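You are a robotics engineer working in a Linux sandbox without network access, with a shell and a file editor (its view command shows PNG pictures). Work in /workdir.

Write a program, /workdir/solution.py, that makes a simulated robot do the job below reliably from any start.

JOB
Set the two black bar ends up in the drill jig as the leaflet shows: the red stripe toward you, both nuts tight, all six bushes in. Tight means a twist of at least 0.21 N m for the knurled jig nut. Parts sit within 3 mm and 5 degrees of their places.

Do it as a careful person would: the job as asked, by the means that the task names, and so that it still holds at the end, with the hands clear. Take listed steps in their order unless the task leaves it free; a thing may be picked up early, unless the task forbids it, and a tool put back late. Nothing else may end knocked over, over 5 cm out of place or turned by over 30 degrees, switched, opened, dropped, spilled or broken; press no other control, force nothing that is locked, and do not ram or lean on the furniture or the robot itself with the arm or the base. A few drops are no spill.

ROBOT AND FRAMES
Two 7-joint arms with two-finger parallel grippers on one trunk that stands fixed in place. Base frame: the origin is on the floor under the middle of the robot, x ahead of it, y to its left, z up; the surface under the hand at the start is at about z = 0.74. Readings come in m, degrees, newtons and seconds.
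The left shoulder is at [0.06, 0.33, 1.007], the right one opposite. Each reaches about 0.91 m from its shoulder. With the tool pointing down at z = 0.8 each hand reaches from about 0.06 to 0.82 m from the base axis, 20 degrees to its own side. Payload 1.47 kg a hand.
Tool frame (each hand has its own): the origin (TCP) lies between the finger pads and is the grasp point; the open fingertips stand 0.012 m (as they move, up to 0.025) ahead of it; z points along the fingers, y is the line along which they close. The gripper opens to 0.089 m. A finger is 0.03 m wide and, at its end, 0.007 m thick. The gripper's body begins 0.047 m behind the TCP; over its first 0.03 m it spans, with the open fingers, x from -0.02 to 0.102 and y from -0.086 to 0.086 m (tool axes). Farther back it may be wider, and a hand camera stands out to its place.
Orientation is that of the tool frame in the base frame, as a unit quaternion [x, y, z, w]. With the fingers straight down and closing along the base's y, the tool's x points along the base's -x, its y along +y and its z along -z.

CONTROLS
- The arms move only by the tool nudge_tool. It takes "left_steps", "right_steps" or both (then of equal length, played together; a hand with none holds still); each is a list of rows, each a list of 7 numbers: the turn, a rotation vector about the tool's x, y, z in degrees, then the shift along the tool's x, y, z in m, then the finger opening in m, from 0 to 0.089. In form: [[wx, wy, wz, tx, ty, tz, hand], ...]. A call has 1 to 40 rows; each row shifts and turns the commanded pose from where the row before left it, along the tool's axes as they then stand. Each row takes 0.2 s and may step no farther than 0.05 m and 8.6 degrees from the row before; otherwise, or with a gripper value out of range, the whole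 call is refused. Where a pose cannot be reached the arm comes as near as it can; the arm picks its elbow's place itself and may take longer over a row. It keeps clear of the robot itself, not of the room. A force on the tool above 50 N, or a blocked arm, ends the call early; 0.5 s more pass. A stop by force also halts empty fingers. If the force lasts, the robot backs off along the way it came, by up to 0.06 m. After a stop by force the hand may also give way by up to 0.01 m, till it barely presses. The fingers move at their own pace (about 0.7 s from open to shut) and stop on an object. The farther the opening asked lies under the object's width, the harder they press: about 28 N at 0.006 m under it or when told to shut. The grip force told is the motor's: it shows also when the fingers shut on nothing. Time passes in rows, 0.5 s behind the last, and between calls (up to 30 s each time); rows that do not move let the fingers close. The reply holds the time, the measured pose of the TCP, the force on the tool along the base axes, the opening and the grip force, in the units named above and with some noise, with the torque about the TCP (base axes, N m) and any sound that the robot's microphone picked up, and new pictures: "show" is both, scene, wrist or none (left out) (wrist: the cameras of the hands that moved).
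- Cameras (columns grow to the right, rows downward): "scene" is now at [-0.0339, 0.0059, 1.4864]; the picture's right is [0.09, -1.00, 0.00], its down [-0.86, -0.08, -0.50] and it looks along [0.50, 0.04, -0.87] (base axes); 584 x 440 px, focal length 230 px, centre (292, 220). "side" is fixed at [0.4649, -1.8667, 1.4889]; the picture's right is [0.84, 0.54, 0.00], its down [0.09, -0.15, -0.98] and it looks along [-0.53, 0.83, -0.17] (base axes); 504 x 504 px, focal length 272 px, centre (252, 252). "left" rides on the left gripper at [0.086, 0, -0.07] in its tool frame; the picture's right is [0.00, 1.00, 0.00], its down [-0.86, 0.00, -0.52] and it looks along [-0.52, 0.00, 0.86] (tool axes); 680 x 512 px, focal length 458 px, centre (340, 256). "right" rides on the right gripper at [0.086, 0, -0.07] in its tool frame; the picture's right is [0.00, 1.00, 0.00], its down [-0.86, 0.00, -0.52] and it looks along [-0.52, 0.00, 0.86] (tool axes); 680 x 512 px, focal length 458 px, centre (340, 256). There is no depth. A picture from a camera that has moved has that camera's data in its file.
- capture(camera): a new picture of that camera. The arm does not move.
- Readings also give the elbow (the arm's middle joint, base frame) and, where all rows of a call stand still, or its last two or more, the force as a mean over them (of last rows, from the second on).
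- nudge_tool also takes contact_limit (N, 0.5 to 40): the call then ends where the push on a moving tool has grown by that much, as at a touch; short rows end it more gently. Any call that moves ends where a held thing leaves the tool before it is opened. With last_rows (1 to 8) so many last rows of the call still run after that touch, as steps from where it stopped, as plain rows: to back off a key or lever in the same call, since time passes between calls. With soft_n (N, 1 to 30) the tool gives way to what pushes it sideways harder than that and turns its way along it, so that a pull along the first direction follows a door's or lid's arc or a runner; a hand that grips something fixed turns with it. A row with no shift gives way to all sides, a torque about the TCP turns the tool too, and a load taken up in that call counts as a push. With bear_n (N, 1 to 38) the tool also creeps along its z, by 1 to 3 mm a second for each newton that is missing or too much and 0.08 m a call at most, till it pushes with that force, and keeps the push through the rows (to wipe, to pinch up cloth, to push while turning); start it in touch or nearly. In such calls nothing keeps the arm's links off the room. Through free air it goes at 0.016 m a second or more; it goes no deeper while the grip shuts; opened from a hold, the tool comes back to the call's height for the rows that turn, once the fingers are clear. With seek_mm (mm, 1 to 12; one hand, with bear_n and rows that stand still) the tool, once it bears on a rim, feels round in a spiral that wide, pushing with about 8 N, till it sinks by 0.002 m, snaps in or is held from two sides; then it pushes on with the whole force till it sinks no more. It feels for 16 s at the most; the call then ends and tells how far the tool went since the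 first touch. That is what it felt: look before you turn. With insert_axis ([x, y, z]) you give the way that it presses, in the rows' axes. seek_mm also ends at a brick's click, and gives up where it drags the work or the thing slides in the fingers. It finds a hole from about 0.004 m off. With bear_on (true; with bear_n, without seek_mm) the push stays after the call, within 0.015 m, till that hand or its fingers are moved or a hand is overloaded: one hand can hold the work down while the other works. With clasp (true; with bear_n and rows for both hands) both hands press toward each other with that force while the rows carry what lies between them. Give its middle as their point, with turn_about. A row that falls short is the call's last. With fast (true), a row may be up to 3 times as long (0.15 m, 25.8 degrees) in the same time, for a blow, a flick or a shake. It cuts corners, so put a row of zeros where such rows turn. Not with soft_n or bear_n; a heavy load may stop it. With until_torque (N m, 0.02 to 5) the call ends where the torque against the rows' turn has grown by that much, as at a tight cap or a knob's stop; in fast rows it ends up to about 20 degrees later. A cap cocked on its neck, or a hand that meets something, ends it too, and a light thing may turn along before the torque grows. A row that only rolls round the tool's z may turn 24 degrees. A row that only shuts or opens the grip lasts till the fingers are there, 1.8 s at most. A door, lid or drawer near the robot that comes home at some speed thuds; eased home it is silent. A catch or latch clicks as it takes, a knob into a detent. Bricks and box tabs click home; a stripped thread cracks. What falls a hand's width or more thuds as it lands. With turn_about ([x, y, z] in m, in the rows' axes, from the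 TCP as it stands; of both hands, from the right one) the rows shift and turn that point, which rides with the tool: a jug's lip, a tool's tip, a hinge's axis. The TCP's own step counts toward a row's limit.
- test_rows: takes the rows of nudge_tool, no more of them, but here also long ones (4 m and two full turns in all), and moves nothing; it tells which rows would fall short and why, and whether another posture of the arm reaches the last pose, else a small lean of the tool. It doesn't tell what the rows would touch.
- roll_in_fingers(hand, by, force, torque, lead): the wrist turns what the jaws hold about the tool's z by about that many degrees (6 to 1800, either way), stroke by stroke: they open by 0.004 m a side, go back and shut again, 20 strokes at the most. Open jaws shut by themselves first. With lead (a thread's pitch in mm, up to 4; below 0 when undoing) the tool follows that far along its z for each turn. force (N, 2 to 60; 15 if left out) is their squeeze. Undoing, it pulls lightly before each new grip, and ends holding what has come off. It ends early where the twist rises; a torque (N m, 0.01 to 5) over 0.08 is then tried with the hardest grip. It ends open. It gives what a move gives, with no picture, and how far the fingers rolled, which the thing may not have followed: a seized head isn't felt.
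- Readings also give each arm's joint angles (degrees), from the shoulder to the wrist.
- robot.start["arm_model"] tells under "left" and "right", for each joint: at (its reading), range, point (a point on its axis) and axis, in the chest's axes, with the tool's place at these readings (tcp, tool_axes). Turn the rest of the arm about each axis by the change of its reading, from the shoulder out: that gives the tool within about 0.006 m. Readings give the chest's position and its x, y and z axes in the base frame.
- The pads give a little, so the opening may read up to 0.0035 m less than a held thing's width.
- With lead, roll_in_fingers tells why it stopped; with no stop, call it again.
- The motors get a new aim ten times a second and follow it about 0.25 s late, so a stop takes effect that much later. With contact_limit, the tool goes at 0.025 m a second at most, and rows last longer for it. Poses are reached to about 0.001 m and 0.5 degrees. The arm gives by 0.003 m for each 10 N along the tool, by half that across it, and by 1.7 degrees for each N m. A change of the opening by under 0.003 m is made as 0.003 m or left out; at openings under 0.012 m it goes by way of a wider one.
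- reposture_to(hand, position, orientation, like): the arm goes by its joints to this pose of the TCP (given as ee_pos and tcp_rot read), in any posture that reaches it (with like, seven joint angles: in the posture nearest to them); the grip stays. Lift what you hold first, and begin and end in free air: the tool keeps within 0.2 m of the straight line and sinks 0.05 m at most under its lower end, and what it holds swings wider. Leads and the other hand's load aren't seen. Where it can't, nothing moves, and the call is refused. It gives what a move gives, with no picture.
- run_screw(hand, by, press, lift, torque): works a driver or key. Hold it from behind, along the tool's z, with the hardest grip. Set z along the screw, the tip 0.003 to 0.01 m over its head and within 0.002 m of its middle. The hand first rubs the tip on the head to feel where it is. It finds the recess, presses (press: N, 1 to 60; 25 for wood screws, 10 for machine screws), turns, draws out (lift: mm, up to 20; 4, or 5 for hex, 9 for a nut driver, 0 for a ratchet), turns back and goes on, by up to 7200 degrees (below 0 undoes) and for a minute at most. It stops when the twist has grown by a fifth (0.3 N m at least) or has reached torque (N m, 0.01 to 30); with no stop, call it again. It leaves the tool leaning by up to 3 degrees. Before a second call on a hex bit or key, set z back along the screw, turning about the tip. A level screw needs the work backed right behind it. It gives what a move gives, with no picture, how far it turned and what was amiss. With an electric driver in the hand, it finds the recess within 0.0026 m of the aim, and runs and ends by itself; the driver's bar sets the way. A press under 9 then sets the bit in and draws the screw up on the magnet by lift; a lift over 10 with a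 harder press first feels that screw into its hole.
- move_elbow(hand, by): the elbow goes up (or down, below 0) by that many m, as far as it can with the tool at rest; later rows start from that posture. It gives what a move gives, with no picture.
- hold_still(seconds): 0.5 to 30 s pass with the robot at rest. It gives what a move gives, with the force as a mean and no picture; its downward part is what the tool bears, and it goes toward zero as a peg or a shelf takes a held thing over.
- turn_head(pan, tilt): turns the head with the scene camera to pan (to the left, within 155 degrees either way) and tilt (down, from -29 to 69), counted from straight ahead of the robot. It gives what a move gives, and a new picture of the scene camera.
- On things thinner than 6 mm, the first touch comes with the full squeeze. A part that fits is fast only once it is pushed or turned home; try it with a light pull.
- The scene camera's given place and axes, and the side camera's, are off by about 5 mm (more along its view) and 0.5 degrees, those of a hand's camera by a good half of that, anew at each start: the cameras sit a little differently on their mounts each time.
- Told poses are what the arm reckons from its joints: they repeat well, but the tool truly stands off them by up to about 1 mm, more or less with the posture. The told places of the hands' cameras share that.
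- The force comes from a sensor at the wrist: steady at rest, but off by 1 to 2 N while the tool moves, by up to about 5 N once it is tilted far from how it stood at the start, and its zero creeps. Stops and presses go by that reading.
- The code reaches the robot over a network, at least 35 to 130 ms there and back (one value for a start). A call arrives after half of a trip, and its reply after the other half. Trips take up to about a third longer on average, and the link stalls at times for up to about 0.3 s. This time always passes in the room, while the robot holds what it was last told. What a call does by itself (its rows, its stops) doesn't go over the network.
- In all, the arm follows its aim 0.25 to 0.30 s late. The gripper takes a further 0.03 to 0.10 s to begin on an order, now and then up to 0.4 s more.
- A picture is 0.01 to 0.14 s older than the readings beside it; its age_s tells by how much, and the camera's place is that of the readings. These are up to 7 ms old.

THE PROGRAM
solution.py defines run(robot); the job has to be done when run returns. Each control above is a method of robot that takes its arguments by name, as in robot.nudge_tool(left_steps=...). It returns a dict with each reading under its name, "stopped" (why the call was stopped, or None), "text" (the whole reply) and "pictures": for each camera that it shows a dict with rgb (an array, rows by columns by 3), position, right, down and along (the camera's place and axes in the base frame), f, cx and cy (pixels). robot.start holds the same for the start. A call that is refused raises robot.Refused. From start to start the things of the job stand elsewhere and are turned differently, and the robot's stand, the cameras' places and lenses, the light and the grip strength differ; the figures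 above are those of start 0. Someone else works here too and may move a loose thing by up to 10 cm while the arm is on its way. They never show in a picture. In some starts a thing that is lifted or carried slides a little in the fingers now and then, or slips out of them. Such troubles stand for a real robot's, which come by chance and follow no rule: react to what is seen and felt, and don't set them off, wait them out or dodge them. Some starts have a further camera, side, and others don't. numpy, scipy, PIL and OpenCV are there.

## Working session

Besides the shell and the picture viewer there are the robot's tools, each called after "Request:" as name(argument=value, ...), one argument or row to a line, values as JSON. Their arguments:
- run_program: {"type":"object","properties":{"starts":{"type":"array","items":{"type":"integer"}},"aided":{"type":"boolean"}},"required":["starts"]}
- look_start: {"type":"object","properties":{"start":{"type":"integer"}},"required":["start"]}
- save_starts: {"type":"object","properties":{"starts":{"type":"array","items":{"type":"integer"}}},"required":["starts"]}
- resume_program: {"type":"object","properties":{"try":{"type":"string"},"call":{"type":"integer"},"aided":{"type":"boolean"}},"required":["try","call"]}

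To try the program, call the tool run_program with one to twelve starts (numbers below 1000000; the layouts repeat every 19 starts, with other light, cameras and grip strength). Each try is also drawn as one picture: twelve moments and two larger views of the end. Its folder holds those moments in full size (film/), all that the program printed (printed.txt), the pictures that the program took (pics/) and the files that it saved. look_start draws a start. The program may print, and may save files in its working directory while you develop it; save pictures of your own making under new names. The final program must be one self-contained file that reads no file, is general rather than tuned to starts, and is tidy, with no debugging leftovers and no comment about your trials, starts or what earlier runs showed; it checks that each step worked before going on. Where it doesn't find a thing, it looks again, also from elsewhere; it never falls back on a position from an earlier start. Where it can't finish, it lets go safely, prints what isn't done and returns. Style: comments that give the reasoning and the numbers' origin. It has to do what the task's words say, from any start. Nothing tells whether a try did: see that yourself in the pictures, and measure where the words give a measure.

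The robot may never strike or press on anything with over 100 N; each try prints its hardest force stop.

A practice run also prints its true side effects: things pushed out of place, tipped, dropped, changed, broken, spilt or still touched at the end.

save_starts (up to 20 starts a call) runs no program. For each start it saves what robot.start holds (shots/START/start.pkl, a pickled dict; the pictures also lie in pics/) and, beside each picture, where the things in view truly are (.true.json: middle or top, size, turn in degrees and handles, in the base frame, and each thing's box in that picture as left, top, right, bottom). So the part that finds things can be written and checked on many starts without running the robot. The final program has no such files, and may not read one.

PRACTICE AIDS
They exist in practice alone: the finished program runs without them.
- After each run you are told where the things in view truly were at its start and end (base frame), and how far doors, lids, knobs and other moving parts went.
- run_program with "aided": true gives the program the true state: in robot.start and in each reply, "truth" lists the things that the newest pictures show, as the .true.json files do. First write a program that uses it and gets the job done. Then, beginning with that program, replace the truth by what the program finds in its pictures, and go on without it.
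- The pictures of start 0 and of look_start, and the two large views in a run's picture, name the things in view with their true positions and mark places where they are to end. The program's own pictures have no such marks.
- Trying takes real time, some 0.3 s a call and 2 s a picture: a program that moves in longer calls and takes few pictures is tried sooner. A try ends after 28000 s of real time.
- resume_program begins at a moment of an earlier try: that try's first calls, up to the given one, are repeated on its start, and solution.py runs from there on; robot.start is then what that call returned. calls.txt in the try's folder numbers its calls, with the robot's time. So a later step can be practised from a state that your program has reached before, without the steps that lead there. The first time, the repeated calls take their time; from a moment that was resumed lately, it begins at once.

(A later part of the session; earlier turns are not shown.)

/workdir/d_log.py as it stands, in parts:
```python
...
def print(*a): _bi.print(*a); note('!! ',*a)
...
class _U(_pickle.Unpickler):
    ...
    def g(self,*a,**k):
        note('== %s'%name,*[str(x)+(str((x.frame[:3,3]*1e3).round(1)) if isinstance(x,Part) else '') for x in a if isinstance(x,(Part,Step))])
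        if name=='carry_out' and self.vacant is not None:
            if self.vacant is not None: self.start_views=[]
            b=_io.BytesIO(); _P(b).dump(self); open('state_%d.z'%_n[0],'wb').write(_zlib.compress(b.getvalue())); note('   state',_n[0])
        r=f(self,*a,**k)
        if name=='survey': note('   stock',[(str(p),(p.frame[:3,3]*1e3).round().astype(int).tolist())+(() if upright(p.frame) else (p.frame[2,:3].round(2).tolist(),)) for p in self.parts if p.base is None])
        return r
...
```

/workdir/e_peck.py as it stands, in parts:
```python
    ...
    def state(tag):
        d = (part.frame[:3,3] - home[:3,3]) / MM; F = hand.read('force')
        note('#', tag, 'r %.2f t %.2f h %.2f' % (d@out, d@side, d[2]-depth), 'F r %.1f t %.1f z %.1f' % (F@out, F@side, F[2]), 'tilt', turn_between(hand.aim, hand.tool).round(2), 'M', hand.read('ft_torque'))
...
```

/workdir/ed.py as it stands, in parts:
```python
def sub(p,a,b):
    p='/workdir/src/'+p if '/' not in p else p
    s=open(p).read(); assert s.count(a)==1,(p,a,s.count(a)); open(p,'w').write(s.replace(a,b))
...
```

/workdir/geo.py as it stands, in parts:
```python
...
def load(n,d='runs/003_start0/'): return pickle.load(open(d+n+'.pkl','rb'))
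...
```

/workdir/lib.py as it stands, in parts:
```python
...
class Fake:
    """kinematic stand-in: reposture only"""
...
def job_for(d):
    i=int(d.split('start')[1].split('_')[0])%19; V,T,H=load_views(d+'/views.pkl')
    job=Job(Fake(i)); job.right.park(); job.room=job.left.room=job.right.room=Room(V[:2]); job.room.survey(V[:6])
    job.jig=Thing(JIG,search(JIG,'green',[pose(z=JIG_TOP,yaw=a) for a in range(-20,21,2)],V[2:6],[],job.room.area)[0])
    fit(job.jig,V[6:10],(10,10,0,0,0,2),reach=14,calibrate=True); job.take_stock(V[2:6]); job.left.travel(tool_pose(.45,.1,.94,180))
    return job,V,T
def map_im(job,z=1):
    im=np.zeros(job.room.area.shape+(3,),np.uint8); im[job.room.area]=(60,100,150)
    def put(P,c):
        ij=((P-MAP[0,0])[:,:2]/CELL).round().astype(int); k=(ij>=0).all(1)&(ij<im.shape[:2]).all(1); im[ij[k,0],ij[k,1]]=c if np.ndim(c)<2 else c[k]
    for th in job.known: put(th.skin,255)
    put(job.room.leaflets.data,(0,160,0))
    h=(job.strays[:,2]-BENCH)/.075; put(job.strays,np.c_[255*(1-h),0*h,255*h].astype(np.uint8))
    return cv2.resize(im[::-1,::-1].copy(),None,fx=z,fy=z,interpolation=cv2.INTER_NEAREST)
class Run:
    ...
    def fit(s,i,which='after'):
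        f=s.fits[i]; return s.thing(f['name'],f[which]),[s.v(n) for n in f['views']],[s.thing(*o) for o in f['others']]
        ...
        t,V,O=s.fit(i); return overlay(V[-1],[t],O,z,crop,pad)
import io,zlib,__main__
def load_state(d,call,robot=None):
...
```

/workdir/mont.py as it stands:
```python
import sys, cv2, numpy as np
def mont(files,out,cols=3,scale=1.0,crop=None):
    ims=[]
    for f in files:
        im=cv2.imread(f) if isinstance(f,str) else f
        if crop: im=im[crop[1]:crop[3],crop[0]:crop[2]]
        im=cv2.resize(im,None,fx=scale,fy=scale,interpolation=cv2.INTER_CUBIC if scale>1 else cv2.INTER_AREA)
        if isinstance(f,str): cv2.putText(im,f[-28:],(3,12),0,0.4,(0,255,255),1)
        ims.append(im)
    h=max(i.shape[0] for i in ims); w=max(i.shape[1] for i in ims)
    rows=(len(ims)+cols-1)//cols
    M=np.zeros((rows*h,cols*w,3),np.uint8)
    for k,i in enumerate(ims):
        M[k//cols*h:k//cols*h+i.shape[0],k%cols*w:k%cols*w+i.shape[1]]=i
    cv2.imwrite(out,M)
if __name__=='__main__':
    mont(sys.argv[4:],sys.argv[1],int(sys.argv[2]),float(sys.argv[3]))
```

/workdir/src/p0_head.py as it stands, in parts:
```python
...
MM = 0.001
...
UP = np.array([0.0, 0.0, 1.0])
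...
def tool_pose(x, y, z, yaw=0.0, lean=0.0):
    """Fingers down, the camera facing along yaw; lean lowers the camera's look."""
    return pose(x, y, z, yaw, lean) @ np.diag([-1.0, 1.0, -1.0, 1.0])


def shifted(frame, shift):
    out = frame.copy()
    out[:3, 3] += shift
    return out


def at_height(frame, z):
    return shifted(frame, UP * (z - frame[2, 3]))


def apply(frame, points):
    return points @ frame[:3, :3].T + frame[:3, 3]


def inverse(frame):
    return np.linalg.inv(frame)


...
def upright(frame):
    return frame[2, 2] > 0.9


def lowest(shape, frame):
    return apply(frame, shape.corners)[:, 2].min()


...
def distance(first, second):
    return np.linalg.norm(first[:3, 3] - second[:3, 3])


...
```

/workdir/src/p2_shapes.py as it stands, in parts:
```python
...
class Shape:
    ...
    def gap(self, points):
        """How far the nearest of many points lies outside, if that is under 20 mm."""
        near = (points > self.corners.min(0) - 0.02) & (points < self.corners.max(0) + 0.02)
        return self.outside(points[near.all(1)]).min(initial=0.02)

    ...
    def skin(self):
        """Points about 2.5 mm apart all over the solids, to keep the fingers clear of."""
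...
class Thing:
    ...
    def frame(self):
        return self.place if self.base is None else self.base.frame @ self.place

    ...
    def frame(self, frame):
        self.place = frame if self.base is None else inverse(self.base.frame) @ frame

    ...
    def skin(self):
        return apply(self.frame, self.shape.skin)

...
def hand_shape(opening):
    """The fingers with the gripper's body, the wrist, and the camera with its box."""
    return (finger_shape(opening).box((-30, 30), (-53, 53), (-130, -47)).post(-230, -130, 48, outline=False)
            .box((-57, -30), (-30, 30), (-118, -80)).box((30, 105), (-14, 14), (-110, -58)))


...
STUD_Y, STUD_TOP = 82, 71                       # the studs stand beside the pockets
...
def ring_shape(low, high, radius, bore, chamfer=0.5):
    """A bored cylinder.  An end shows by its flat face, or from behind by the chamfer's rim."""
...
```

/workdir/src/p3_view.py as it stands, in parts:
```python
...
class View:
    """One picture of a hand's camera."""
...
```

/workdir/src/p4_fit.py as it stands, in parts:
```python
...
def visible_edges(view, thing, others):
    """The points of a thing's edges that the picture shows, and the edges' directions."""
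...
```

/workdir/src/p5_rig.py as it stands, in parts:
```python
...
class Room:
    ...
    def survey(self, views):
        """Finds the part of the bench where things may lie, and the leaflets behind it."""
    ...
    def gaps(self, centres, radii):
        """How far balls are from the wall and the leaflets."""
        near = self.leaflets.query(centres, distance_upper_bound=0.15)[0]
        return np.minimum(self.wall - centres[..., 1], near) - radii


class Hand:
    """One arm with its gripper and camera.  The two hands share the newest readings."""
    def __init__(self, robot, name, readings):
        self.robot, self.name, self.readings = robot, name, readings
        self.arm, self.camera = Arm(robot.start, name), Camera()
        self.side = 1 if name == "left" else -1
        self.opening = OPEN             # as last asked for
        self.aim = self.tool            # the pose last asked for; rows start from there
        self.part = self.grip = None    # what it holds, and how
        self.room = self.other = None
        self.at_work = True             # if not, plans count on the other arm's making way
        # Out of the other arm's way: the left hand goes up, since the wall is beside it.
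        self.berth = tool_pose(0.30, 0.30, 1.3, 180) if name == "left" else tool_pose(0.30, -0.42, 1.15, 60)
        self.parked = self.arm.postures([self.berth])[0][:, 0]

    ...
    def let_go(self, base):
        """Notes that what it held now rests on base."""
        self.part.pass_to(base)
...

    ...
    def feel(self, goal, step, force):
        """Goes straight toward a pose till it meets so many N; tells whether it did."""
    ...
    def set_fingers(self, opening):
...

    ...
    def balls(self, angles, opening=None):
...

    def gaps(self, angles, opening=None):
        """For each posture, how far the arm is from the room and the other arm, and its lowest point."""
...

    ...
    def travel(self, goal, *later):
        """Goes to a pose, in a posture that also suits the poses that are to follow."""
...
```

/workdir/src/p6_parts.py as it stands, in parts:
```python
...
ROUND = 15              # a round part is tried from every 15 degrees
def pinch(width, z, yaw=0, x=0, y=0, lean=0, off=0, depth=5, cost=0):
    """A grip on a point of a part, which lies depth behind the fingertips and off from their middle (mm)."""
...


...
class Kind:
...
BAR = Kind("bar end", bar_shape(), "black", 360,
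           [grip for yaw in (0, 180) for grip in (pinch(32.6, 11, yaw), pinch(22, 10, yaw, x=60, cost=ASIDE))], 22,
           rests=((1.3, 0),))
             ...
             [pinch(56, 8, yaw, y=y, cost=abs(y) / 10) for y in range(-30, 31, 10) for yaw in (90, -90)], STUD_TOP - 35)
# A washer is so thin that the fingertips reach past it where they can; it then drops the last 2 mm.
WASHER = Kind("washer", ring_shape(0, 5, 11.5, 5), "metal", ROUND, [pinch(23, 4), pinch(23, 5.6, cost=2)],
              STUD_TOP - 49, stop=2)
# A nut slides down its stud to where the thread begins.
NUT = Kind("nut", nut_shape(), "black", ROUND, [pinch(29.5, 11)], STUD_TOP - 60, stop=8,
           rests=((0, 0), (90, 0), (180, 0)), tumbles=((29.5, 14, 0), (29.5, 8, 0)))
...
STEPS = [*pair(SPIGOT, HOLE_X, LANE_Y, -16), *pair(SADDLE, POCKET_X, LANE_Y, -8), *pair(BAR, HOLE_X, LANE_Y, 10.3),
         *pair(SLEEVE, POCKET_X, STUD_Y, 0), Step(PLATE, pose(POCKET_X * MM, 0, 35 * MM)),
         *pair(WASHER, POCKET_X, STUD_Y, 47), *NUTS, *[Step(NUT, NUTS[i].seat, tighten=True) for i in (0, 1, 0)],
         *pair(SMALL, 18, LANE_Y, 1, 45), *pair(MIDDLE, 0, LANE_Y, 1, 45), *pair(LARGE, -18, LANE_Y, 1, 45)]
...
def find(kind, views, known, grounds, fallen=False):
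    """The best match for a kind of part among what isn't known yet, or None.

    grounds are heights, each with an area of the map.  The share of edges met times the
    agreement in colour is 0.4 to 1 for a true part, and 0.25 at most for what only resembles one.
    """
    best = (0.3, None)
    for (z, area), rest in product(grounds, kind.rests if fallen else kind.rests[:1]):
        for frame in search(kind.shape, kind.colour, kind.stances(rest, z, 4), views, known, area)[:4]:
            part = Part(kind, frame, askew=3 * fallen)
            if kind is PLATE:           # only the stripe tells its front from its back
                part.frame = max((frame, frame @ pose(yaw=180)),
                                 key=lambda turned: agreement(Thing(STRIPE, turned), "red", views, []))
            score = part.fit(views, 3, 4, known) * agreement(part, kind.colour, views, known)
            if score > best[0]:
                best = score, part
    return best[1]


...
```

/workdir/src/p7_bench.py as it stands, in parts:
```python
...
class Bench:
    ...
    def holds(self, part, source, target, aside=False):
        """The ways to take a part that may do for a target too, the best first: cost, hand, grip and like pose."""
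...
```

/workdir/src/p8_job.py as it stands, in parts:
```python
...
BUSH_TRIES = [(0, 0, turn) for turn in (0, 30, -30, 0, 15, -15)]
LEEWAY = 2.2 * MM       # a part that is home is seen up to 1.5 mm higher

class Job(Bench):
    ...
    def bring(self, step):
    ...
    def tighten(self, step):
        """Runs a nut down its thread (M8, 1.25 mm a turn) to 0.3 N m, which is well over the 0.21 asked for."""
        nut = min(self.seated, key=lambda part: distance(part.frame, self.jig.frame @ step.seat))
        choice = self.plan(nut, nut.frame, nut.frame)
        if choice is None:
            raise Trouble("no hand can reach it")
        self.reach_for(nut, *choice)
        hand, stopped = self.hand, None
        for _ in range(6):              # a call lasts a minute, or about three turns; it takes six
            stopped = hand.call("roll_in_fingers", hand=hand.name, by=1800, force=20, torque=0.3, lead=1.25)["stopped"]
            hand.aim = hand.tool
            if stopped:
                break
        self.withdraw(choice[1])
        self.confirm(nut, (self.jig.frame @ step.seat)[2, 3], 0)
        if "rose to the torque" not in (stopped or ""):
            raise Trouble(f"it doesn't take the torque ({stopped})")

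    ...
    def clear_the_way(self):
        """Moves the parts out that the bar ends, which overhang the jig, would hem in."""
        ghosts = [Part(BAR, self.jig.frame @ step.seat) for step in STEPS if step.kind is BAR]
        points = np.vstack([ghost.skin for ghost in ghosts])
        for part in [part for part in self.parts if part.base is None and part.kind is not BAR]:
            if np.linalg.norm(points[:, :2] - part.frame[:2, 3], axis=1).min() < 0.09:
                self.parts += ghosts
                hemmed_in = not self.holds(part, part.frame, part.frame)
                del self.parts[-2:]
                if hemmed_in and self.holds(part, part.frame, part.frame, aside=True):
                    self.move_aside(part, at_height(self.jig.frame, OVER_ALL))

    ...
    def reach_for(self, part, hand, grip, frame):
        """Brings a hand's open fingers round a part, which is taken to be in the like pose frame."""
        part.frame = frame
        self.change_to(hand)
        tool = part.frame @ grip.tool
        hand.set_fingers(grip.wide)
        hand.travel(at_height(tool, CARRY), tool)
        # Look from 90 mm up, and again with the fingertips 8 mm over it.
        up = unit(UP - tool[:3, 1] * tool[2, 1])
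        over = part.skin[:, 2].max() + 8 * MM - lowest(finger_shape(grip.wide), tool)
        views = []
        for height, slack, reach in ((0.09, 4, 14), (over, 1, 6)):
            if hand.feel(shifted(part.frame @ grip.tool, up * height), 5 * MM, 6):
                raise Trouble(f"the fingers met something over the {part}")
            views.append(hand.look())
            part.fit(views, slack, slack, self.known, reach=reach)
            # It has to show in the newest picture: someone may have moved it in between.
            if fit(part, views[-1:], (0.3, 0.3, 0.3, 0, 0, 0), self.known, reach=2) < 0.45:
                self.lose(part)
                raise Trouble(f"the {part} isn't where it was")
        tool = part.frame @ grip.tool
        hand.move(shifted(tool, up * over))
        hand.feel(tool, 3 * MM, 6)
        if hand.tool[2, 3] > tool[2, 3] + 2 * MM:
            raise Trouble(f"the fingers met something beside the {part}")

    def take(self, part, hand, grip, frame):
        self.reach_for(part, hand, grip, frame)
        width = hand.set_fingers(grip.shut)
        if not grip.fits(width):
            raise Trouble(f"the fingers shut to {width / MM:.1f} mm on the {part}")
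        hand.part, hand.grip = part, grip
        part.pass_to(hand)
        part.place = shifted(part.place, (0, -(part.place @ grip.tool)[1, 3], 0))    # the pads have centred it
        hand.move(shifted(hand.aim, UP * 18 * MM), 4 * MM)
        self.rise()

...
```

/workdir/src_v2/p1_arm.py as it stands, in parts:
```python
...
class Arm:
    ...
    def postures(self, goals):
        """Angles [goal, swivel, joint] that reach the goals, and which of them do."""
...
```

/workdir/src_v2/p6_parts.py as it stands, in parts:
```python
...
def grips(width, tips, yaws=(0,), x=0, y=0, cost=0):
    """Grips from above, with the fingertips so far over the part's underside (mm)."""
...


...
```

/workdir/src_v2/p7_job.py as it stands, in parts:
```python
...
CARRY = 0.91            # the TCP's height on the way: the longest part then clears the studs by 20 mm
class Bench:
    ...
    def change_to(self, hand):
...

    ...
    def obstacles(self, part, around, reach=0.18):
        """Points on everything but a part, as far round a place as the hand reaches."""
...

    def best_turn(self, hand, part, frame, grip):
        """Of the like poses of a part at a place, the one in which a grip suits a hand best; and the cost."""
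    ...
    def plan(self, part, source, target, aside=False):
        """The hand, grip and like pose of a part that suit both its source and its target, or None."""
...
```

```bash
cd /workdir && export OPENBLAS_NUM_THREADS=1 && cat > t11.py <<'E'
from lib import *
job=load_state('015_start33',240)
p=max((p for p in job.parts if p.kind is WASHER),key=lambda p:p.frame[1,3])
h=job.holds(p,p.frame,job.jig.frame@STEPS[9].seat)[0]
job.change_to(job.right); R=job.right; R.readings['right_width']=.029
tool=h[3]@h[2].tool
old=Hand.passable
def pa(self,stops):
    stops2=[self.angles,*stops]; A=np.vstack([np.linspace(a,b,25) for a,b in zip(stops2,stops2[1:])]); g,hh=self.gaps(A)
    print(np.degrees(stops[-1]).round(),len(stops),'gap',g.min().round(3),np.unravel_index(g.argmin(),g.shape),g.min(1)[[0,-1]].round(3),'h',hh.min().round(3),hh.argmin())
    return old(self,stops)
Hand.passable=pa
try: R.travel(at_height(tool,CARRY),tool)
except Trouble as e: print(e)
print(np.degrees(R.angles))
E
python3 t11.py
```

```text
[ 67.  56.  20.  44. -17.  82.  20.] 1 gap -0.008 (np.int64(21), np.int64(11)) [0.382 0.02 ] h 0.882 24
[ 67.  56.  20.  44. -17.  82.  20.] 2 gap -0.026 (np.int64(42), np.int64(11)) [0.382 0.02 ] h 0.882 49
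[ 67.  56.  20.  44. -17.  82.  20.] 2 gap -0.026 (np.int64(42), np.int64(11)) [0.382 0.02 ] h 0.882 49
[ 67.  56.  20.  44. -17.  82.  20.] 2 gap -0.026 (np.int64(42), np.int64(11)) [0.382 0.02 ] h 0.882 49
[ 67.  56.  20.  44. -17.  82.  20.] 2 gap -0.02 (np.int64(44), np.int64(11)) [0.382 0.02 ] h 0.882 49
[ 67.  56.  20.  44. -17.  82.  20.] 2 gap -0.02 (np.int64(44), np.int64(11)) [0.382 0.02 ] h 0.882 49
[ 67.  56.  20.  44. -17.  82.  20.] 2 gap -0.02 (np.int64(44), np.int64(11)) [0.382 0.02 ] h 0.882 49
[ 67.  56.  20.  44. -17.  82.  20.] 2 gap -0.038 (np.int64(41), np.int64(11)) [0.382 0.02 ] h 0.882 49
[ 67.  56.  20.  44. -17.  82.  20.] 2 gap -0.038 (np.int64(41), np.int64(11)) [0.382 0.02 ] h 0.882 49
[ 67.  56.  20.  44. -17.  82.  20.] 2 gap -0.038 (np.int64(41), np.int64(11)) [0.382 0.02 ] h 0.882 49
[ 67.  56.  20.  44. -17.  82.  20.] 2 gap -0.03 (np.int64(41), np.int64(11)) [0.382 0.02 ] h 0.882 49
[ 67.  56.  20.  44. -17.  82.  20.] 2 gap -0.03 (np.int64(41), np.int64(11)) [0.382 0.02 ] h 0.882 49
[ 67.  56.  20.  44. -17.  82.  20.] 2 gap -0.03 (np.int64(41), np.int64(11)) [0.382 0.02 ] h 0.882 49
[ 60.  60.  40.  43. -34.  85.  26.] 1 gap -0.02 (np.int64(20), np.int64(11)) [0.382 0.02 ] h 0.882 24
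[ 60.  60.  40.  43. -34.  85.  26.] 2 gap -0.033 (np.int64(41), np.int64(11)) [0.382 0.02 ] h 0.882 49
[ 60.  60.  40.  43. -34.  85.  26.] 2 gap -0.033 (np.int64(41), np.int64(11)) [0.382 0.02 ] h 0.882 49
[ 60.  60.  40.  43. -34.  85.  26.] 2 gap -0.033 (np.int64(41), np.int64(11)) [0.382 0.02 ] h 0.882 49
[ 60.  60.  40.  43. -34.  85.  26.] 2 gap -0.037 (np.int64(43), np.int64(11)) [0.382 0.02 ] h 0.882 49
[ 60.  60.  40.  43. -34.  85.  26.] 2 gap -0.037 (np.int64(43), np.int64(11)) [0.382 0.02 ] h 0.882 49
[ 60.  60.  40.  43. -34.  85.  26.] 2 gap -0.037 (np.int64(43), np.int64(11)) [0.382 0.02 ] h 0.882 49
[ 60.  60.  40.  43. -34.  85.  26.] 2 gap -0.026 (np.int64(40), np.int64(11)) [0.382 0.02 ] h 0.882 49
[ 60.  60.  40.  43. -34.  85.  26.] 2 gap -0.026 (np.int64(40), np.int64(11)) [0.382 0.02 ] h 0.882 49
[ 60.  60.  40.  43. -34.  85.  26.] 2 gap -0.026 (np.int64(40), np.int64(11)) [0.382 0.02 ] h 0.882 49
[ 60.  60.  40.  43. -34.  85.  26.] 2 gap -0.013 (np.int64(44), np.int64(9)) [0.382 0.02 ] h 0.882 49
[ 60.  60.  40.  43. -34.  85.  26.] 2 gap -0.013 (np.int64(44), np.int64(9)) [0.382 0.02 ] h 0.882 49
[ 60.  60.  40.  43. -34.  85.  26.] 2 gap -0.013 (np.int64(44), np.int64(9)) [0.382 0.02 ] h 0.882 49
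[ 55.  65.  60.  42. -52.  91.  30.] 1 gap -0.034 (np.int64(19), np.int64(11)) [0.382 0.02 ] h 0.882 24
[ 55.  65.  60.  42. -52.  91.  30.] 2 gap -0.022 (np.int64(39), np.int64(11)) [0.382 0.02 ] h 0.882 49
[ 55.  65.  60.  42. -52.  91.  30.] 2 gap -0.022 (np.int64(39), np.int64(11)) [0.382 0.02 ] h 0.882 49
[ 55.  65.  60.  42. -52.  91.  30.] 2 gap -0.022 (np.int64(39), np.int64(11)) [0.382 0.02 ] h 0.882 49
[ 55.  65.  60.  42. -52.  91.  30.] 2 gap -0.044 (np.int64(41), np.int64(11)) [0.382 0.02 ] h 0.882 49
[ 55.  65.  60.  42. -52.  91.  30.] 2 gap -0.044 (np.int64(41), np.int64(11)) [0.382 0.02 ] h 0.882 49
[ 55.  65.  60.  42. -52.  91.  30.] 2 gap -0.044 (np.int64(41), np.int64(11)) [0.382 0.02 ] h 0.882 49
[ 55.  65.  60.  42. -52.  91.  30.] 2 gap -0.013 (np.int64(43), np.int64(9)) [0.382 0.02 ] h 0.882 49
[ 55.  65.  60.  42. -52.  91.  30.] 2 gap -0.013 (np.int64(43), np.int64(9)) [0.382 0.02 ] h 0.882 49
[ 55.  65.  60.  42. -52.  91.  30.] 2 gap -0.013 (np.int64(43), np.int64(9)) [0.382 0.02 ] h 0.882 49
[ 55.  65.  60.  42. -52.  91.  30.] 2 gap -0.006 (np.int64(46), np.int64(21)) [0.382 0.02 ] h 0.882 49
[ 55.  65.  60.  42. -52.  91.  30.] 2 gap -0.005 (np.int64(46), np.int64(21)) [0.382 0.02 ] h 0.882 49
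[ 55.  65.  60.  42. -52.  91.  30.] 2 gap -0.007 (np.int64(46), np.int64(21)) [0.382 0.02 ] h 0.882 49
the right arm finds no clear way to [0.242 0.341 0.91 ]
[-21.7 -39.5   0.6 120.5   0.5  99.1  98.7]
```

```bash
cd /workdir && ls shots/*/pics/*side* 2>/dev/null | head -20; ls shots/0 shots/0/pics; python3 - <<'E'
from mont import mont
import glob
f=sorted(glob.glob('/workdir/shots/*/pics/*side.png'))[:6]
mont(f,'v/a.png',3,1.0)
E
```

```text
shots/0/pics/000_side.json
shots/0/pics/000_side.png
shots/0/pics/000_side.true.json
shots/1/pics/000_side.json
shots/1/pics/000_side.png
shots/1/pics/000_side.true.json
shots/10/pics/000_side.json
shots/10/pics/000_side.png
shots/10/pics/000_side.true.json
shots/11/pics/000_side.json
shots/11/pics/000_side.png
shots/11/pics/000_side.true.json
shots/12/pics/000_side.json
shots/12/pics/000_side.png
shots/12/pics/000_side.true.json
shots/13/pics/000_side.json
shots/13/pics/000_side.png
shots/13/pics/000_side.true.json
shots/14/pics/000_side.json
shots/14/pics/000_side.png
shots/0:
pics
start.pkl

shots/0/pics:
000_left.json
000_left.png
000_left.true.json
000_right.json
000_right.png
000_right.true.json
000_scene.json
000_scene.png
000_scene.true.json
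000_side.json
000_side.png
000_side.true.json
```

View /workdir/v/a.png

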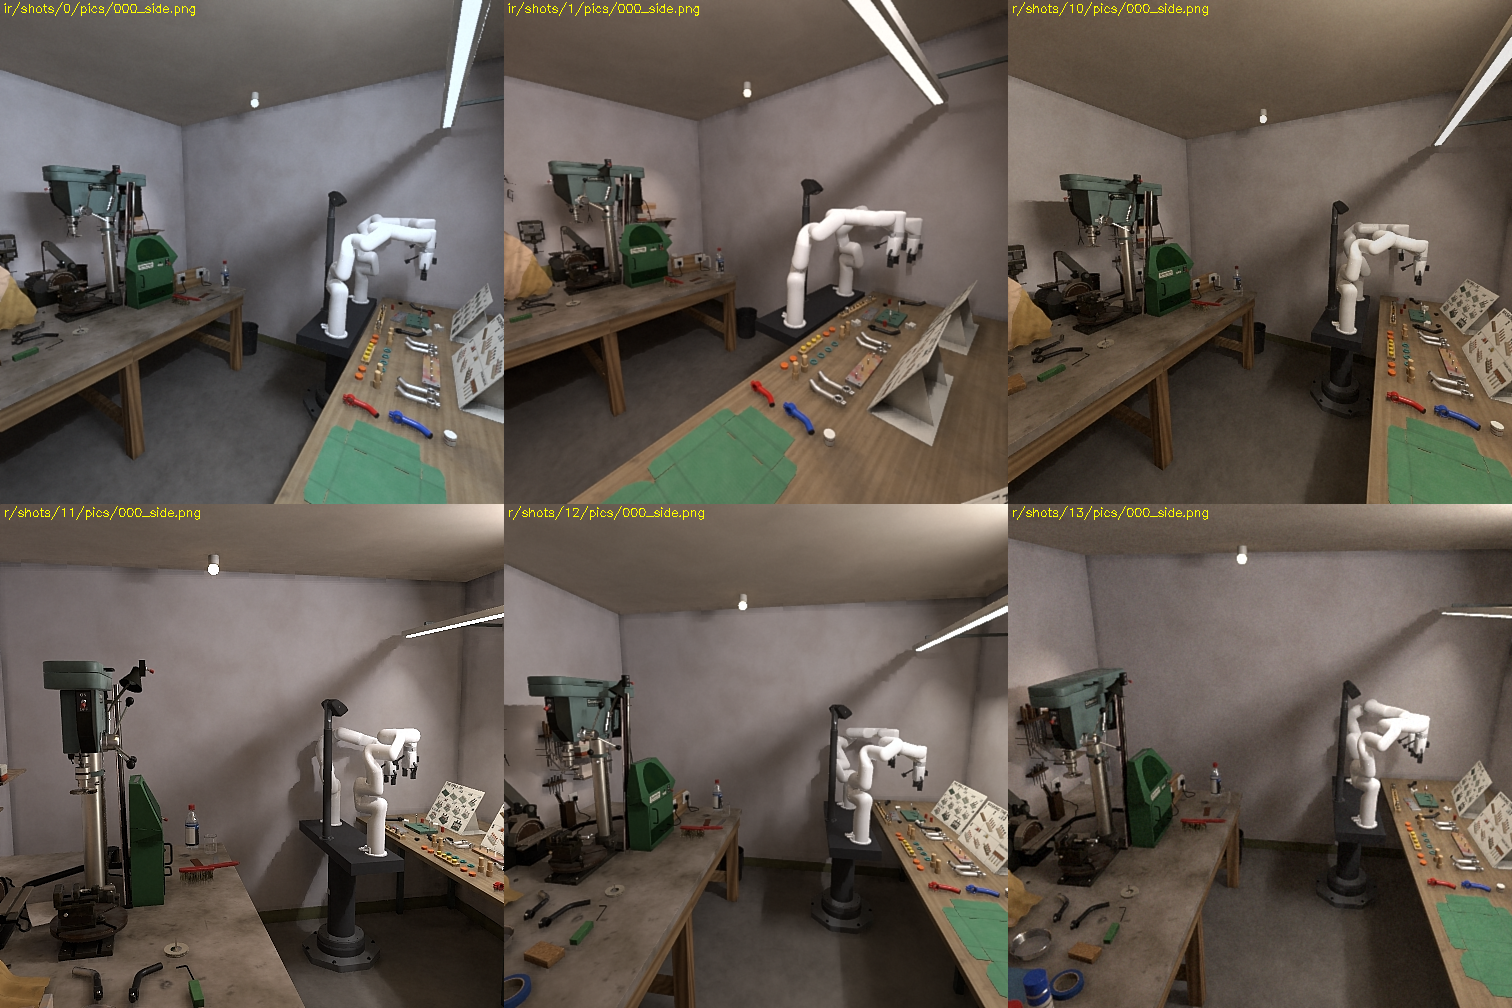

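```bash
cd /workdir && export OPENBLAS_NUM_THREADS=1 && cat > t11.py <<'E'
from lib import *
job=load_state('015_start33',240); L=job.left
print(job.room.wall, np.degrees(L.arm.limits).round().tolist())
for x,y,z,lean in ((.3,.3,1.3,0),(.36,.3,1.42,30),(.4,.3,1.45,40),(.42,.3,1.5,50),(.45,.3,1.55,60),(.4,.3,1.55,60)):
    T=tool_pose(x,y,z,180,lean); a,g=L.arm.postures([T]); c,r=L.balls(a[0,:1])
    k=c[0,:,0]>.12
    print(x,z,lean,T[:3,2].round(2),g[0].astype(int),np.degrees(a[0,0]).round(),'low',(c[0,k,2]-r[k]).min().round(3),'top',(c[0,:,2]+r).max().round(3),'back',(c[0,:,0]-r).min().round(3),'ymax',(c[0,:,1]+r).max().round(3))
E
python3 t11.py; grep -hE "(see_hold|confirm) nut" runs/015*/log.txt | awk '{print $2,$6}' | sort | uniq -c | sort -k2,2 -k3,3n | awk '{printf "%s:%s(%s) ",substr($2,1,3),$3,$1}'; echo; grep -h "seen" runs/015*/log.txt | awk '{print $2}' | sort -n | head -30 | tr '\n' ' '; echo; grep -h "see_base" runs/015*/log.txt | awk '{print $6}' | sort -n | head -20 | tr '\n' ' '
```

```text
0.606000000000001 [[-175.0, 175.0], [-116.0, 118.0], [-175.0, 175.0], [-3.0, 181.0], [-175.0, 175.0], [-95.0, 178.0], [-175.0, 175.0]]
0.3 1.3 0 [ 0.  0. -1.] [1 1 1 0 0 0 0 0 0] [  7. -25.   0.  82.  -0. 123.   7.] low 1.277 top 1.602 back -0.112 ymax 0.469
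0.36 1.42 30 [ 0.5  -0.   -0.87] [1 1 1 0 0 0 0 0 0] [ 10. -24.   0.  68.  -5. 106.   7.] low 1.398 top 1.686 back -0.113 ymax 0.471
0.4 1.45 40 [ 0.64 -0.   -0.77] [1 1 1 0 0 0 0 0 0] [ 10. -23.   0.  69.  -6.  94.   7.] low 1.428 top 1.692 back -0.11 ymax 0.47
0.42 1.5 50 [ 0.77 -0.   -0.64] [1 1 1 0 0 0 0 0 0] [ 10. -21.   0.  65.  -7.  87.   7.] low 1.479 top 1.711 back -0.1 ymax 0.468
0.45 1.55 60 [ 0.87 -0.   -0.5 ] [1 1 1 0 0 0 0 0 0] [  9. -17.   0.  59.  -8.  78.   6.] low 1.496 top 1.726 back -0.08 ymax 0.464
0.4 1.55 60 [ 0.87 -0.   -0.5 ] [1 0 0 0 0 0 0 0 0] [ 12. -24.   0.  64. -11.  81.   8.] low 1.53 top 1.726 back -0.114 ymax 0.476
con:0.18(1) con:0.19(1) con:0.20(1) con:0.21(1) con:0.23(1) con:0.24(2) con:0.25(4) con:0.26(2) con:0.27(1) con:0.28(1) con:0.29(1) con:0.31(2) con:0.33(2) con:0.34(2) con:0.37(1) con:0.44(1) con:0.47(2) con:0.48(2) con:0.50(1) con:0.60(1) con:0.62(1) con:0.63(3) con:0.64(1) con:0.65(1) con:0.67(3) con:0.68(1) con:0.69(5) con:0.70(3) con:0.71(2) con:0.72(3) con:0.73(1) con:0.74(2) con:0.75(6) con:0.76(4) con:0.77(2) con:0.78(4) con:0.79(1) con:0.81(1) see:0.06(1) see:0.10(3) see:0.11(1) see:0.12(1) see:0.13(1) see:0.14(7) see:0.15(5) see:0.17(1) see:0.18(5) see:0.19(5) see:0.20(4) see:0.21(8) see:0.22(6) see:0.23(4) see:0.24(4) see:0.25(9) see:0.26(2) see:0.27(2) see:0.28(6) see:0.29(5) see:0.30(2) see:0.31(4) see:0.32(2) see:0.33(5) see:0.34(5) see:0.35(3) see:0.36(2) see:0.37(2) see:0.38(2) see:0.39(1) see:0.40(5) see:0.41(2) see:0.42(1) see:0.43(1) see:0.44(2) see:0.45(2) see:0.46(4) see:0.47(2) see:0.48(4) see:0.51(1) see:0.52(2) see:0.53(1) see:0.56(2) see:0.57(2) see:0.58(2) see:0.59(3) see:0.60(1) see:0.61(3) see:0.62(6) see:0.63(1) see:0.64(2) see:0.65(4) see:0.66(4) see:0.67(10) see:0.68(10) see:0.69(11) see:0.70(3) see:0.71(11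) see:0.72(8) see:0.73(12) see:0.74(6) see:0.75(8) see:0.76(4) see:0.78(2) see:0.79(10) see:0.80(1) see:0.81(2) see:0.84(2) 
0.59 0.6 0.63 0.63 0.63 0.65 0.65 0.67 0.67 0.68 0.68 0.68 0.69 0.69 0.69 0.69 0.69 0.69 0.69 0.7 0.7 0.7 0.7 0.72 0.72 0.72 0.74 0.74 0.74 0.75 
0.65 0.67 0.74 0.76 0.76 0.77 0.80 0.81 0.82 0.82 0.83 0.84 0.84 0.85 0.85 0.85 0.85 0.86 0.86 0.86 
```

```bash
cd /workdir && for s in 31 32 33 35 36 37 38 39 40; do awk -v s=$s '/== carry_out/{k=$0; sub(/== carry_out put in the /,"",k)} /^   seen/{print k" | "$0}' runs/015_start$s/log.txt; done | sed -E 's/(left|right) //' | sort | awk -F'|' '{split($2,a," "); if($1!=p){printf "\n%s: ",$1; p=$1} x=$2; gsub(/[\[\]]/," ",x); split(x,b," "); printf "%s/%s ",b[2],b[5]}'; echo; echo; for s in 31 32 33 35 36 37 38 39 40; do grep -c "gave" runs/015_start$s/log.txt; done | tr '\n' ' '
```

```text
bar end : 0.59/0.09 0.63/1. 0.65/-0. 0.67/0.27 0.68/0.05 0.68/0.24 0.69/0.71 0.69/0.64 0.69/-0.17 0.69/0.01 0.7/0.31 0.7/0.55 0.72/0.21 0.74/0.95 0.75/0.76 0.75/0.34 0.76/-0.18 0.77/0.54 
bridge plate : 0.91/0.42 0.92/0.24 0.93/0.24 0.93/0.47 0.93/-0.32 0.94/0.4 0.94/0.12 0.94/0.26 0.94/0.3 
nut : 0.6/7.77 0.65/8.06 0.67/8.05 0.69/8.26 0.69/7.59 0.7/8.55 0.7/8.55 0.72/8.3 0.75/7.97 0.76/8.04 0.76/7.23 0.77/7.5 0.78/8.05 0.79/7.74 0.81/8.05 
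saddle : 0.87/-0.17 0.88/-0.12 0.88/-0.45 0.89/-0.33 0.89/0.26 0.9/-0.15 0.91/-0.43 0.91/0.02 0.92/-0.13 0.92/-0.2 0.93/-0.42 0.94/-0.06 0.94/-0.29 0.94/-0.12 0.95/-0.37 0.96/-0.17 0.99/-0.29 0.99/-0.35 
sleeve : 0.77/0.45 0.8/1.36 0.83/1.69 0.85/0.55 0.87/0.31 0.89/0.38 0.91/0.44 0.91/0.11 0.92/1.19 0.93/0.33 0.94/0.7 0.94/0.79 0.94/0.85 0.94/1.46 0.95/0.09 0.96/0.5 0.97/1.2 0.98/1.01 
spigot : 0.68/1.45 0.74/1.72 0.75/0.14 0.77/0.53 0.77/0.42 0.77/0.13 0.81/0.41 0.81/-0.14 0.81/0.12 0.81/0.46 0.81/0.69 0.82/0.33 0.83/0.53 0.83/0.55 0.83/0.22 0.86/0.38 0.89/0. 0.91/0.34 
washer : 0.72/0.44 0.74/0.95 0.8/0.65 0.81/1.06 0.82/0.67 0.82/1.02 0.83/0.92 0.83/1.04 0.83/0.8 0.83/1.34 0.85/0.96 0.86/0.8 0.87/0.72 0.88/0.72 0.89/0.79 0.91/0.69 

0 0 0 0 0 0 0 0 1 
```

```bash
cd /workdir && export OPENBLAS_NUM_THREADS=1 && python3 - <<'E'
from ed import *
sub('p8_job.py','''        nut = min(self.seated, key=lambda part: distance(part.frame, self.jig.frame @ step.seat))
''','''        nut = min((part for part in self.seated if part.kind is NUT),
                  key=lambda part: distance(part.frame, self.jig.frame @ step.seat))
''')
sub('p8_job.py','''            # It has to show in the newest picture: someone may have moved it in between.
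            if fit(part, views[-1:], (0.3, 0.3, 0.3, 0, 0, 0), self.known, reach=2) < 0.45:
''','''            # Unless something hides it, it has to show in the newest picture: someone may have moved it.
            # The share of its edges met is over 0.4 if it is there, and about 0.1 if not.
            if (len(visible_edges(views[-1], part, self.known)[0]) > 30
                    and fit(part, views[-1:], (0.3, 0.3, 0.3, 0, 0, 0), self.known, reach=2) < 0.3):
''')
sub('p8_job.py','''        self.reach_for(part, hand, grip, frame)
        width = hand.set_fingers(grip.shut)
''','''        self.reach_for(part, hand, grip, frame)
        if grip is FLUSH:
            hand.feel(shifted(hand.aim, UP * -2.5 * MM), 1 * MM, 2)
        width = hand.set_fingers(grip.shut)
''')
sub('p8_job.py','LEEWAY = 2.2 * MM       # a part that is home is seen up to 1.5 mm higher','LEEWAY = 2.6 * MM       # a part that is home is seen up to 1.8 mm higher')
sub('p8_job.py','''            if np.linalg.norm(points[:, :2] - part.frame[:2, 3], axis=1).min() < 0.09:
                self.parts += ghosts
                hemmed_in = not self.holds(part, part.frame, part.frame)
''','''            gap = points.query(part.skin[:, :2])[0].min()
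            if gap < 0.07:
                self.parts += ghosts
                hemmed_in = gap < 0.015 or not self.holds(part, part.frame, part.frame)
''')
sub('p8_job.py','''        points = np.vstack([ghost.skin for ghost in ghosts])
''','''        points = cKDTree(np.vstack([ghost.skin[:, :2] for ghost in ghosts]))
''')
sub('p6_parts.py','''# A washer is so thin that the fingertips reach past it where they can; it then drops the last 2 mm.
WASHER = Kind("washer", ring_shape(0, 5, 11.5, 5), "metal", ROUND, [pinch(23, 4), pinch(23, 5.6, cost=2)],
              STUD_TOP - 49, stop=2)
''','''# A washer is so thin that the fingertips reach 4 mm past it where they can; it then slides down the last
# of its stud by itself.  Where it lies flat, they go down till they touch what it lies on.
FLUSH = pinch(23, 6.5, cost=4)
WASHER = Kind("washer", ring_shape(0, 5, 11.5, 5), "metal", ROUND, [pinch(23, 1), FLUSH], STUD_TOP - 54, stop=7)
''')
sub('p6_parts.py','''            if score > best[0]:
                best = score, part
''','''            if score > best[0]:
                best = score, part
                part.frame = shifted(part.frame, UP * max(z - lowest(part.shape, part.frame), 0))
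''')
sub('p5_rig.py','''        self.berth = tool_pose(0.30, 0.30, 1.3, 180) if name == "left" else tool_pose(0.30, -0.42, 1.15, 60)
''','''        self.berth = tool_pose(0.42, 0.30, 1.5, 180, 50) if name == "left" else tool_pose(0.30, -0.42, 1.15, 60)
''')
E
cat > t2.py <<'E'
from lib import *
def note(*a): pass
class J(Job):
    line=''
    def reach_for(s,part,hand,grip,frame):
        part.frame=frame; s.change_to(hand); tool=frame@grip.tool
        s.left.robot.state[hand.name+'_width']=hand.readings[hand.name+'_width']=grip.wide
        hand.travel(at_height(tool,CARRY),tool)
    def calibrate(s):
        if s.hand is s.left and not s.jig_by: return Job.calibrate(s)
        s.jig_by[s.hand]=s.jig.frame; s.hand.travel(tool_pose(.42,.0,.94,180))
    def take(s,part,hand,grip,frame):
        s.reach_for(part,hand,grip,frame)
        G=part.kind.grips; k=[g is grip for g in G]; s.cur=part
        s.line+=' '+part.kind.name[:3]+':'+hand.name[0]+(str(k.index(True)) if any(k) else 'L%d'%round(np.degrees(np.arccos(-(frame@grip.tool)[2,2]))))
        s.left.robot.state[hand.name+'_width']=hand.readings[hand.name+'_width']=grip.width
        hand.part,hand.grip=part,grip; part.base=hand; part.place=inverse(grip.tool)
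    def go(s,frame):
        hand=s.hand; cost,frame=s.best_turn(hand,hand.part,frame,hand.grip); tool=frame@hand.grip.tool
        try: hand.travel(at_height(tool,CARRY),tool)
        finally: hand.let_go(None)
        return frame
    def put_down(s,spot):
        s.line+='>(%d,%d%s)'%(spot[0,3]*1e3,spot[1,3]*1e3,'' if upright(spot) else ' side'); s.cur.frame=s.go(spot)
    def insert(s,base,seat): f=s.go(base.frame@seat); s.cur.base=base; s.cur.frame=f
    def confirm(s,part,z,allowed): part.frame=at_height(part.frame,z+(allowed if part.kind is NUT else 0))
    def withdraw(s,*a): pass
    def tighten(s,step):
        nut=min((p for p in s.seated if p.kind is NUT),key=lambda part: distance(part.frame,s.jig.frame@step.seat)); c=s.plan(nut,nut.frame,nut.frame)
        s.line+=' T' if c else ' [noT]'
        if c: s.reach_for(nut,*c); nut.frame=at_height(nut.frame,(s.jig.frame@step.seat)[2,3])
    def overview(s,a): return s.V[2:6]
    def views_from(s,tools): return s.V[6:10]
def offline(d):
    i=int(d.split('start')[1])%19; raw=pickle.load(open(d+'/views.pkl','rb')); job=J(Fake(i)); cams={h.name:h.camera for h in job.hands}
    for c in cams.values(): c.wood=None
    job.V=[View(p,cams[h],T,w) for h,p,T,w,_ in raw[:10]]; job.start_views=job.V[:2]; job.V[0].colour; job.V[1].colour
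    job.survey(0,None); job.left.travel(tool_pose(.45,.1,.94,180)); return job
def play(job,upto=None):
    while job.todo and job.todo[0].kind is not upto:
        step=job.todo[0]
        try:
            if step.kind is BAR: job.clear_the_way()
            job.tighten(step) if step.tighten else job.bring(step)
        except Trouble as e: job.line+=' [%s]'%e
        del job.todo[0]
if __name__=='__main__':
  for d in sorted(glob.glob('runs/01[45]_start*')):
    i=int(d.split('start')[1])
    if len(sys.argv)>1 and str(i) not in sys.argv[1:]: continue
    t0=time.time(); job=offline(d); job.line='%d n%d: '%(i,len(job.parts)); play(job)
    print(job.line.replace(':l0','').replace(':l1','').replace(':l3',''),'%.0fs'%(time.time()-t0),flush=True)
E
(timeout 560 python3 t2.py 19 20 21 22 23 24 25 26 27 28 > o1.txt 2>&1 &  timeout 560 python3 t2.py 29 30 31 32 33 34 35 36 37 > o2.txt 2>&1; wait); cat o1.txt o2.txt
```

```text
19 n19:  spi spi sad sad bri>(500,460) bar:l2 bar:l2 sle sle bri:l6 was:r0 was:r0 nut nut T T T sma sma mid mid lar lar 21s
20 n19:  spi spi sad sad bar:l2 bar:l2 sle sle bri1 was was nut nut T T T sma:l5 sma mid mid lar lar 19s
21 n19:  spi spi sad sad bar:l2 bar:l2 sle sle bri:l6 was was nut nut T T T sma sma:l4 mid mid lar lar 27s
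22 n19:  spi spi sad sad bar:l2 bar:l2 sle sle bri:l6 was was nut nut T T T sma:l5 sma:l5 mid mid lar lar 18s
23 n19:  spi spi sad sad sle>(580,220) bar:l2 bar:l2 sle sle bri:l9 was:r0 was:r0 nut nut T T T sma sma mid mid lar lar 22s
24 n19:  spi:r0 spi:r0 sad:r0 sad:r0 bar:l2 bar:l2 sle sle bri:l9 was:r0 was:r0 nut nut T T T sma:l4 sma:l5 mid mid lar lar 20s
25 n19:  spi spi sad sad nut>(680,180) bar bar:l2 sle sle bri1 was was nut nut:r0 T T T sma:r4 sma:r4 mid:r3 mid:r3 lar:r3 lar:r3 21s
26 n19:  spi:r0 spi:r0 sad sad bar:l2 bar:l2 sle sle bri was:r0 was:r0 nut:r0 nut:r0 T T T sma:r0 sma:r5 mid:r3 mid:r3 lar:r3 lar:r3 22s
27 n19:  spi spi sad sad bar:l2 bar:l2 sle sle bri was was nut nut T T T sma sma mid mid lar lar 23s
28 n19:  spi spi sad sad bar:l2 bar sle sle bri:l8 was was nut nut T T T sma:l4 sma:l4 mid mid lar lar 20s
29 n19:  spi spi sad sad bar:l2 bar:l2 sle sle bri:l6 was was nut nut T T T sma:l5 sma:l5 mid mid lar lar 21s
30 n19:  spi spi sad sad bar:l2 bar:r0 sle sle bri:l7 was was nut nut T T T sma sma mid mid lar lar 21s
31 n19:  spi spi sad sad sle>(500,320) bar:l2 bar:l2 sle sle bri:l7 was was nut nut T T T sma:l2 sma:l2 mid mid lar lar 21s
32 n19:  spi spi sad sad nut>(640,-39) bar:l2 bar:l2 sle sle:r0 bri:r4 was:r0 was:r0 nut:r0 nut:r0 T T T sma:r0 sma:r4 mid:r1 mid:r1 lar:r2 lar:r2 19s
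33 n19:  spi:r0 spi:r0 sad sad nut>(600,260) bar:l2 bar:l2 sle sle bri1 was:r0 was:r0 nut [no hand can take the nut] T T T sma sma mid mid lar lar 24s
34 n19:  spi spi sad sad nut:r0>(680,-59) bar:l2 bar:l2 sle sle bri:l5 was was nut:r0 nut:r0 T T T sma:r5 sma:r4 mid:r3 mid:r3 lar:r3 lar:r3 21s
35 n19:  spi spi sad sad bar:l2 bar:l2 sle sle bri:l2 was was nut nut:r0 T T T sma:r4 sma:r4 mid:r3 mid:r3 lar:r3 lar:r3 19s
36 n19:  spi spi sad sad>(640,-19) sad nut>(640,-19) bar:l2 bar:l2 sle sle bri:l7 was was nut nut T T T sma:l2 sma:l2 mid:l5 mid:l5 lar:l4 lar:l4 23s
37 n19:  spi spi sad sad nut>(540,280) bar:l2 bar:l2 sle sle bri:l7 was was nut nut T T T sma:l2 sma:l2 mid mid lar lar 23s
```

```bash
cd /workdir && export OPENBLAS_NUM_THREADS=1 && cat > t11.py <<'E'
from t2 import *
job=offline('runs/015_start33'); print([(str(p),(p.frame[:3,3]*1e3).round()) for p in job.parts if p.base is None])
play(job,NUT); print(job.line); 
im=map_im(job,3); 
for p in job.parts:
    if p.kind is NUT:
        print(p.frame[:3,3],[(h[0],h[1].name) for h in job.holds(p,p.frame,p.frame)])
        pts=job.obstacles(p,p.frame)
        print([round(1e3*hand_shape(NUT.grips[0].wide).gap(apply(inverse(p.frame@t@NUT.grips[0].tool),pts)),1) for t in NUT.turns])
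cv2.imwrite('v/a.png',np.hstack([cv2.resize(im,None,fx=.6,fy=.6),cv2.resize(bgr(job.V[4]),(956,720))]))
E
python3 t11.py
```

```text
[('bridge plate', array([339., 189., 740.])), ('bar end', array([406., 399., 740.])), ('bar end', array([439., -69., 740.])), ('sleeve', array([567., 328., 740.])), ('sleeve', array([392., 332., 740.])), ('saddle', array([372.,  20., 740.])), ('saddle', array([567., 195., 740.])), ('nut', array([580., 123., 740.])), ('nut', array([844., -70., 740.]))]
 spi:r0 spi:r0 sad:l0 sad:l0 nut:l0>(600,260) bar:l2 bar:l2 sle:l0 sle:l0 bri:l11 was:r0 was:r0
[0.6  0.26 0.74] [(np.float64(4.549846508416316), 'left')]
[np.float64(10.9), np.float64(8.9), np.float64(8.9), np.float64(14.7), np.float64(20.0), np.float64(10.4), np.float64(5.9), np.float64(2.6), np.float64(2.5), np.float64(7.5), np.float64(12.3), np.float64(20.0), np.float64(20.0), np.float64(20.0), np.float64(20.0), np.float64(20.0), np.float64(20.0), np.float64(10.4), np.float64(5.9), np.float64(2.6), np.float64(2.5), np.float64(7.5), np.float64(12.3), np.float64(17.2)]
[ 0.8436 -0.0701  0.74  ] []
[np.float64(-3.1), np.float64(-1.8), np.float64(-1.5), np.float64(-6.0), np.float64(-12.2), np.float64(-11.0), np.float64(-8.3), np.float64(-6.4), np.float64(-6.2), np.float64(-5.8), np.float64(-6.2), np.float64(-5.2), np.float64(-3.1), np.float64(-1.8), np.float64(-1.5), np.float64(-6.0), np.float64(-12.2), np.float64(-11.0), np.float64(-8.3), np.float64(-6.4), np.float64(-6.2), np.float64(-5.8), np.float64(-6.2), np.float64(-5.2)]
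```

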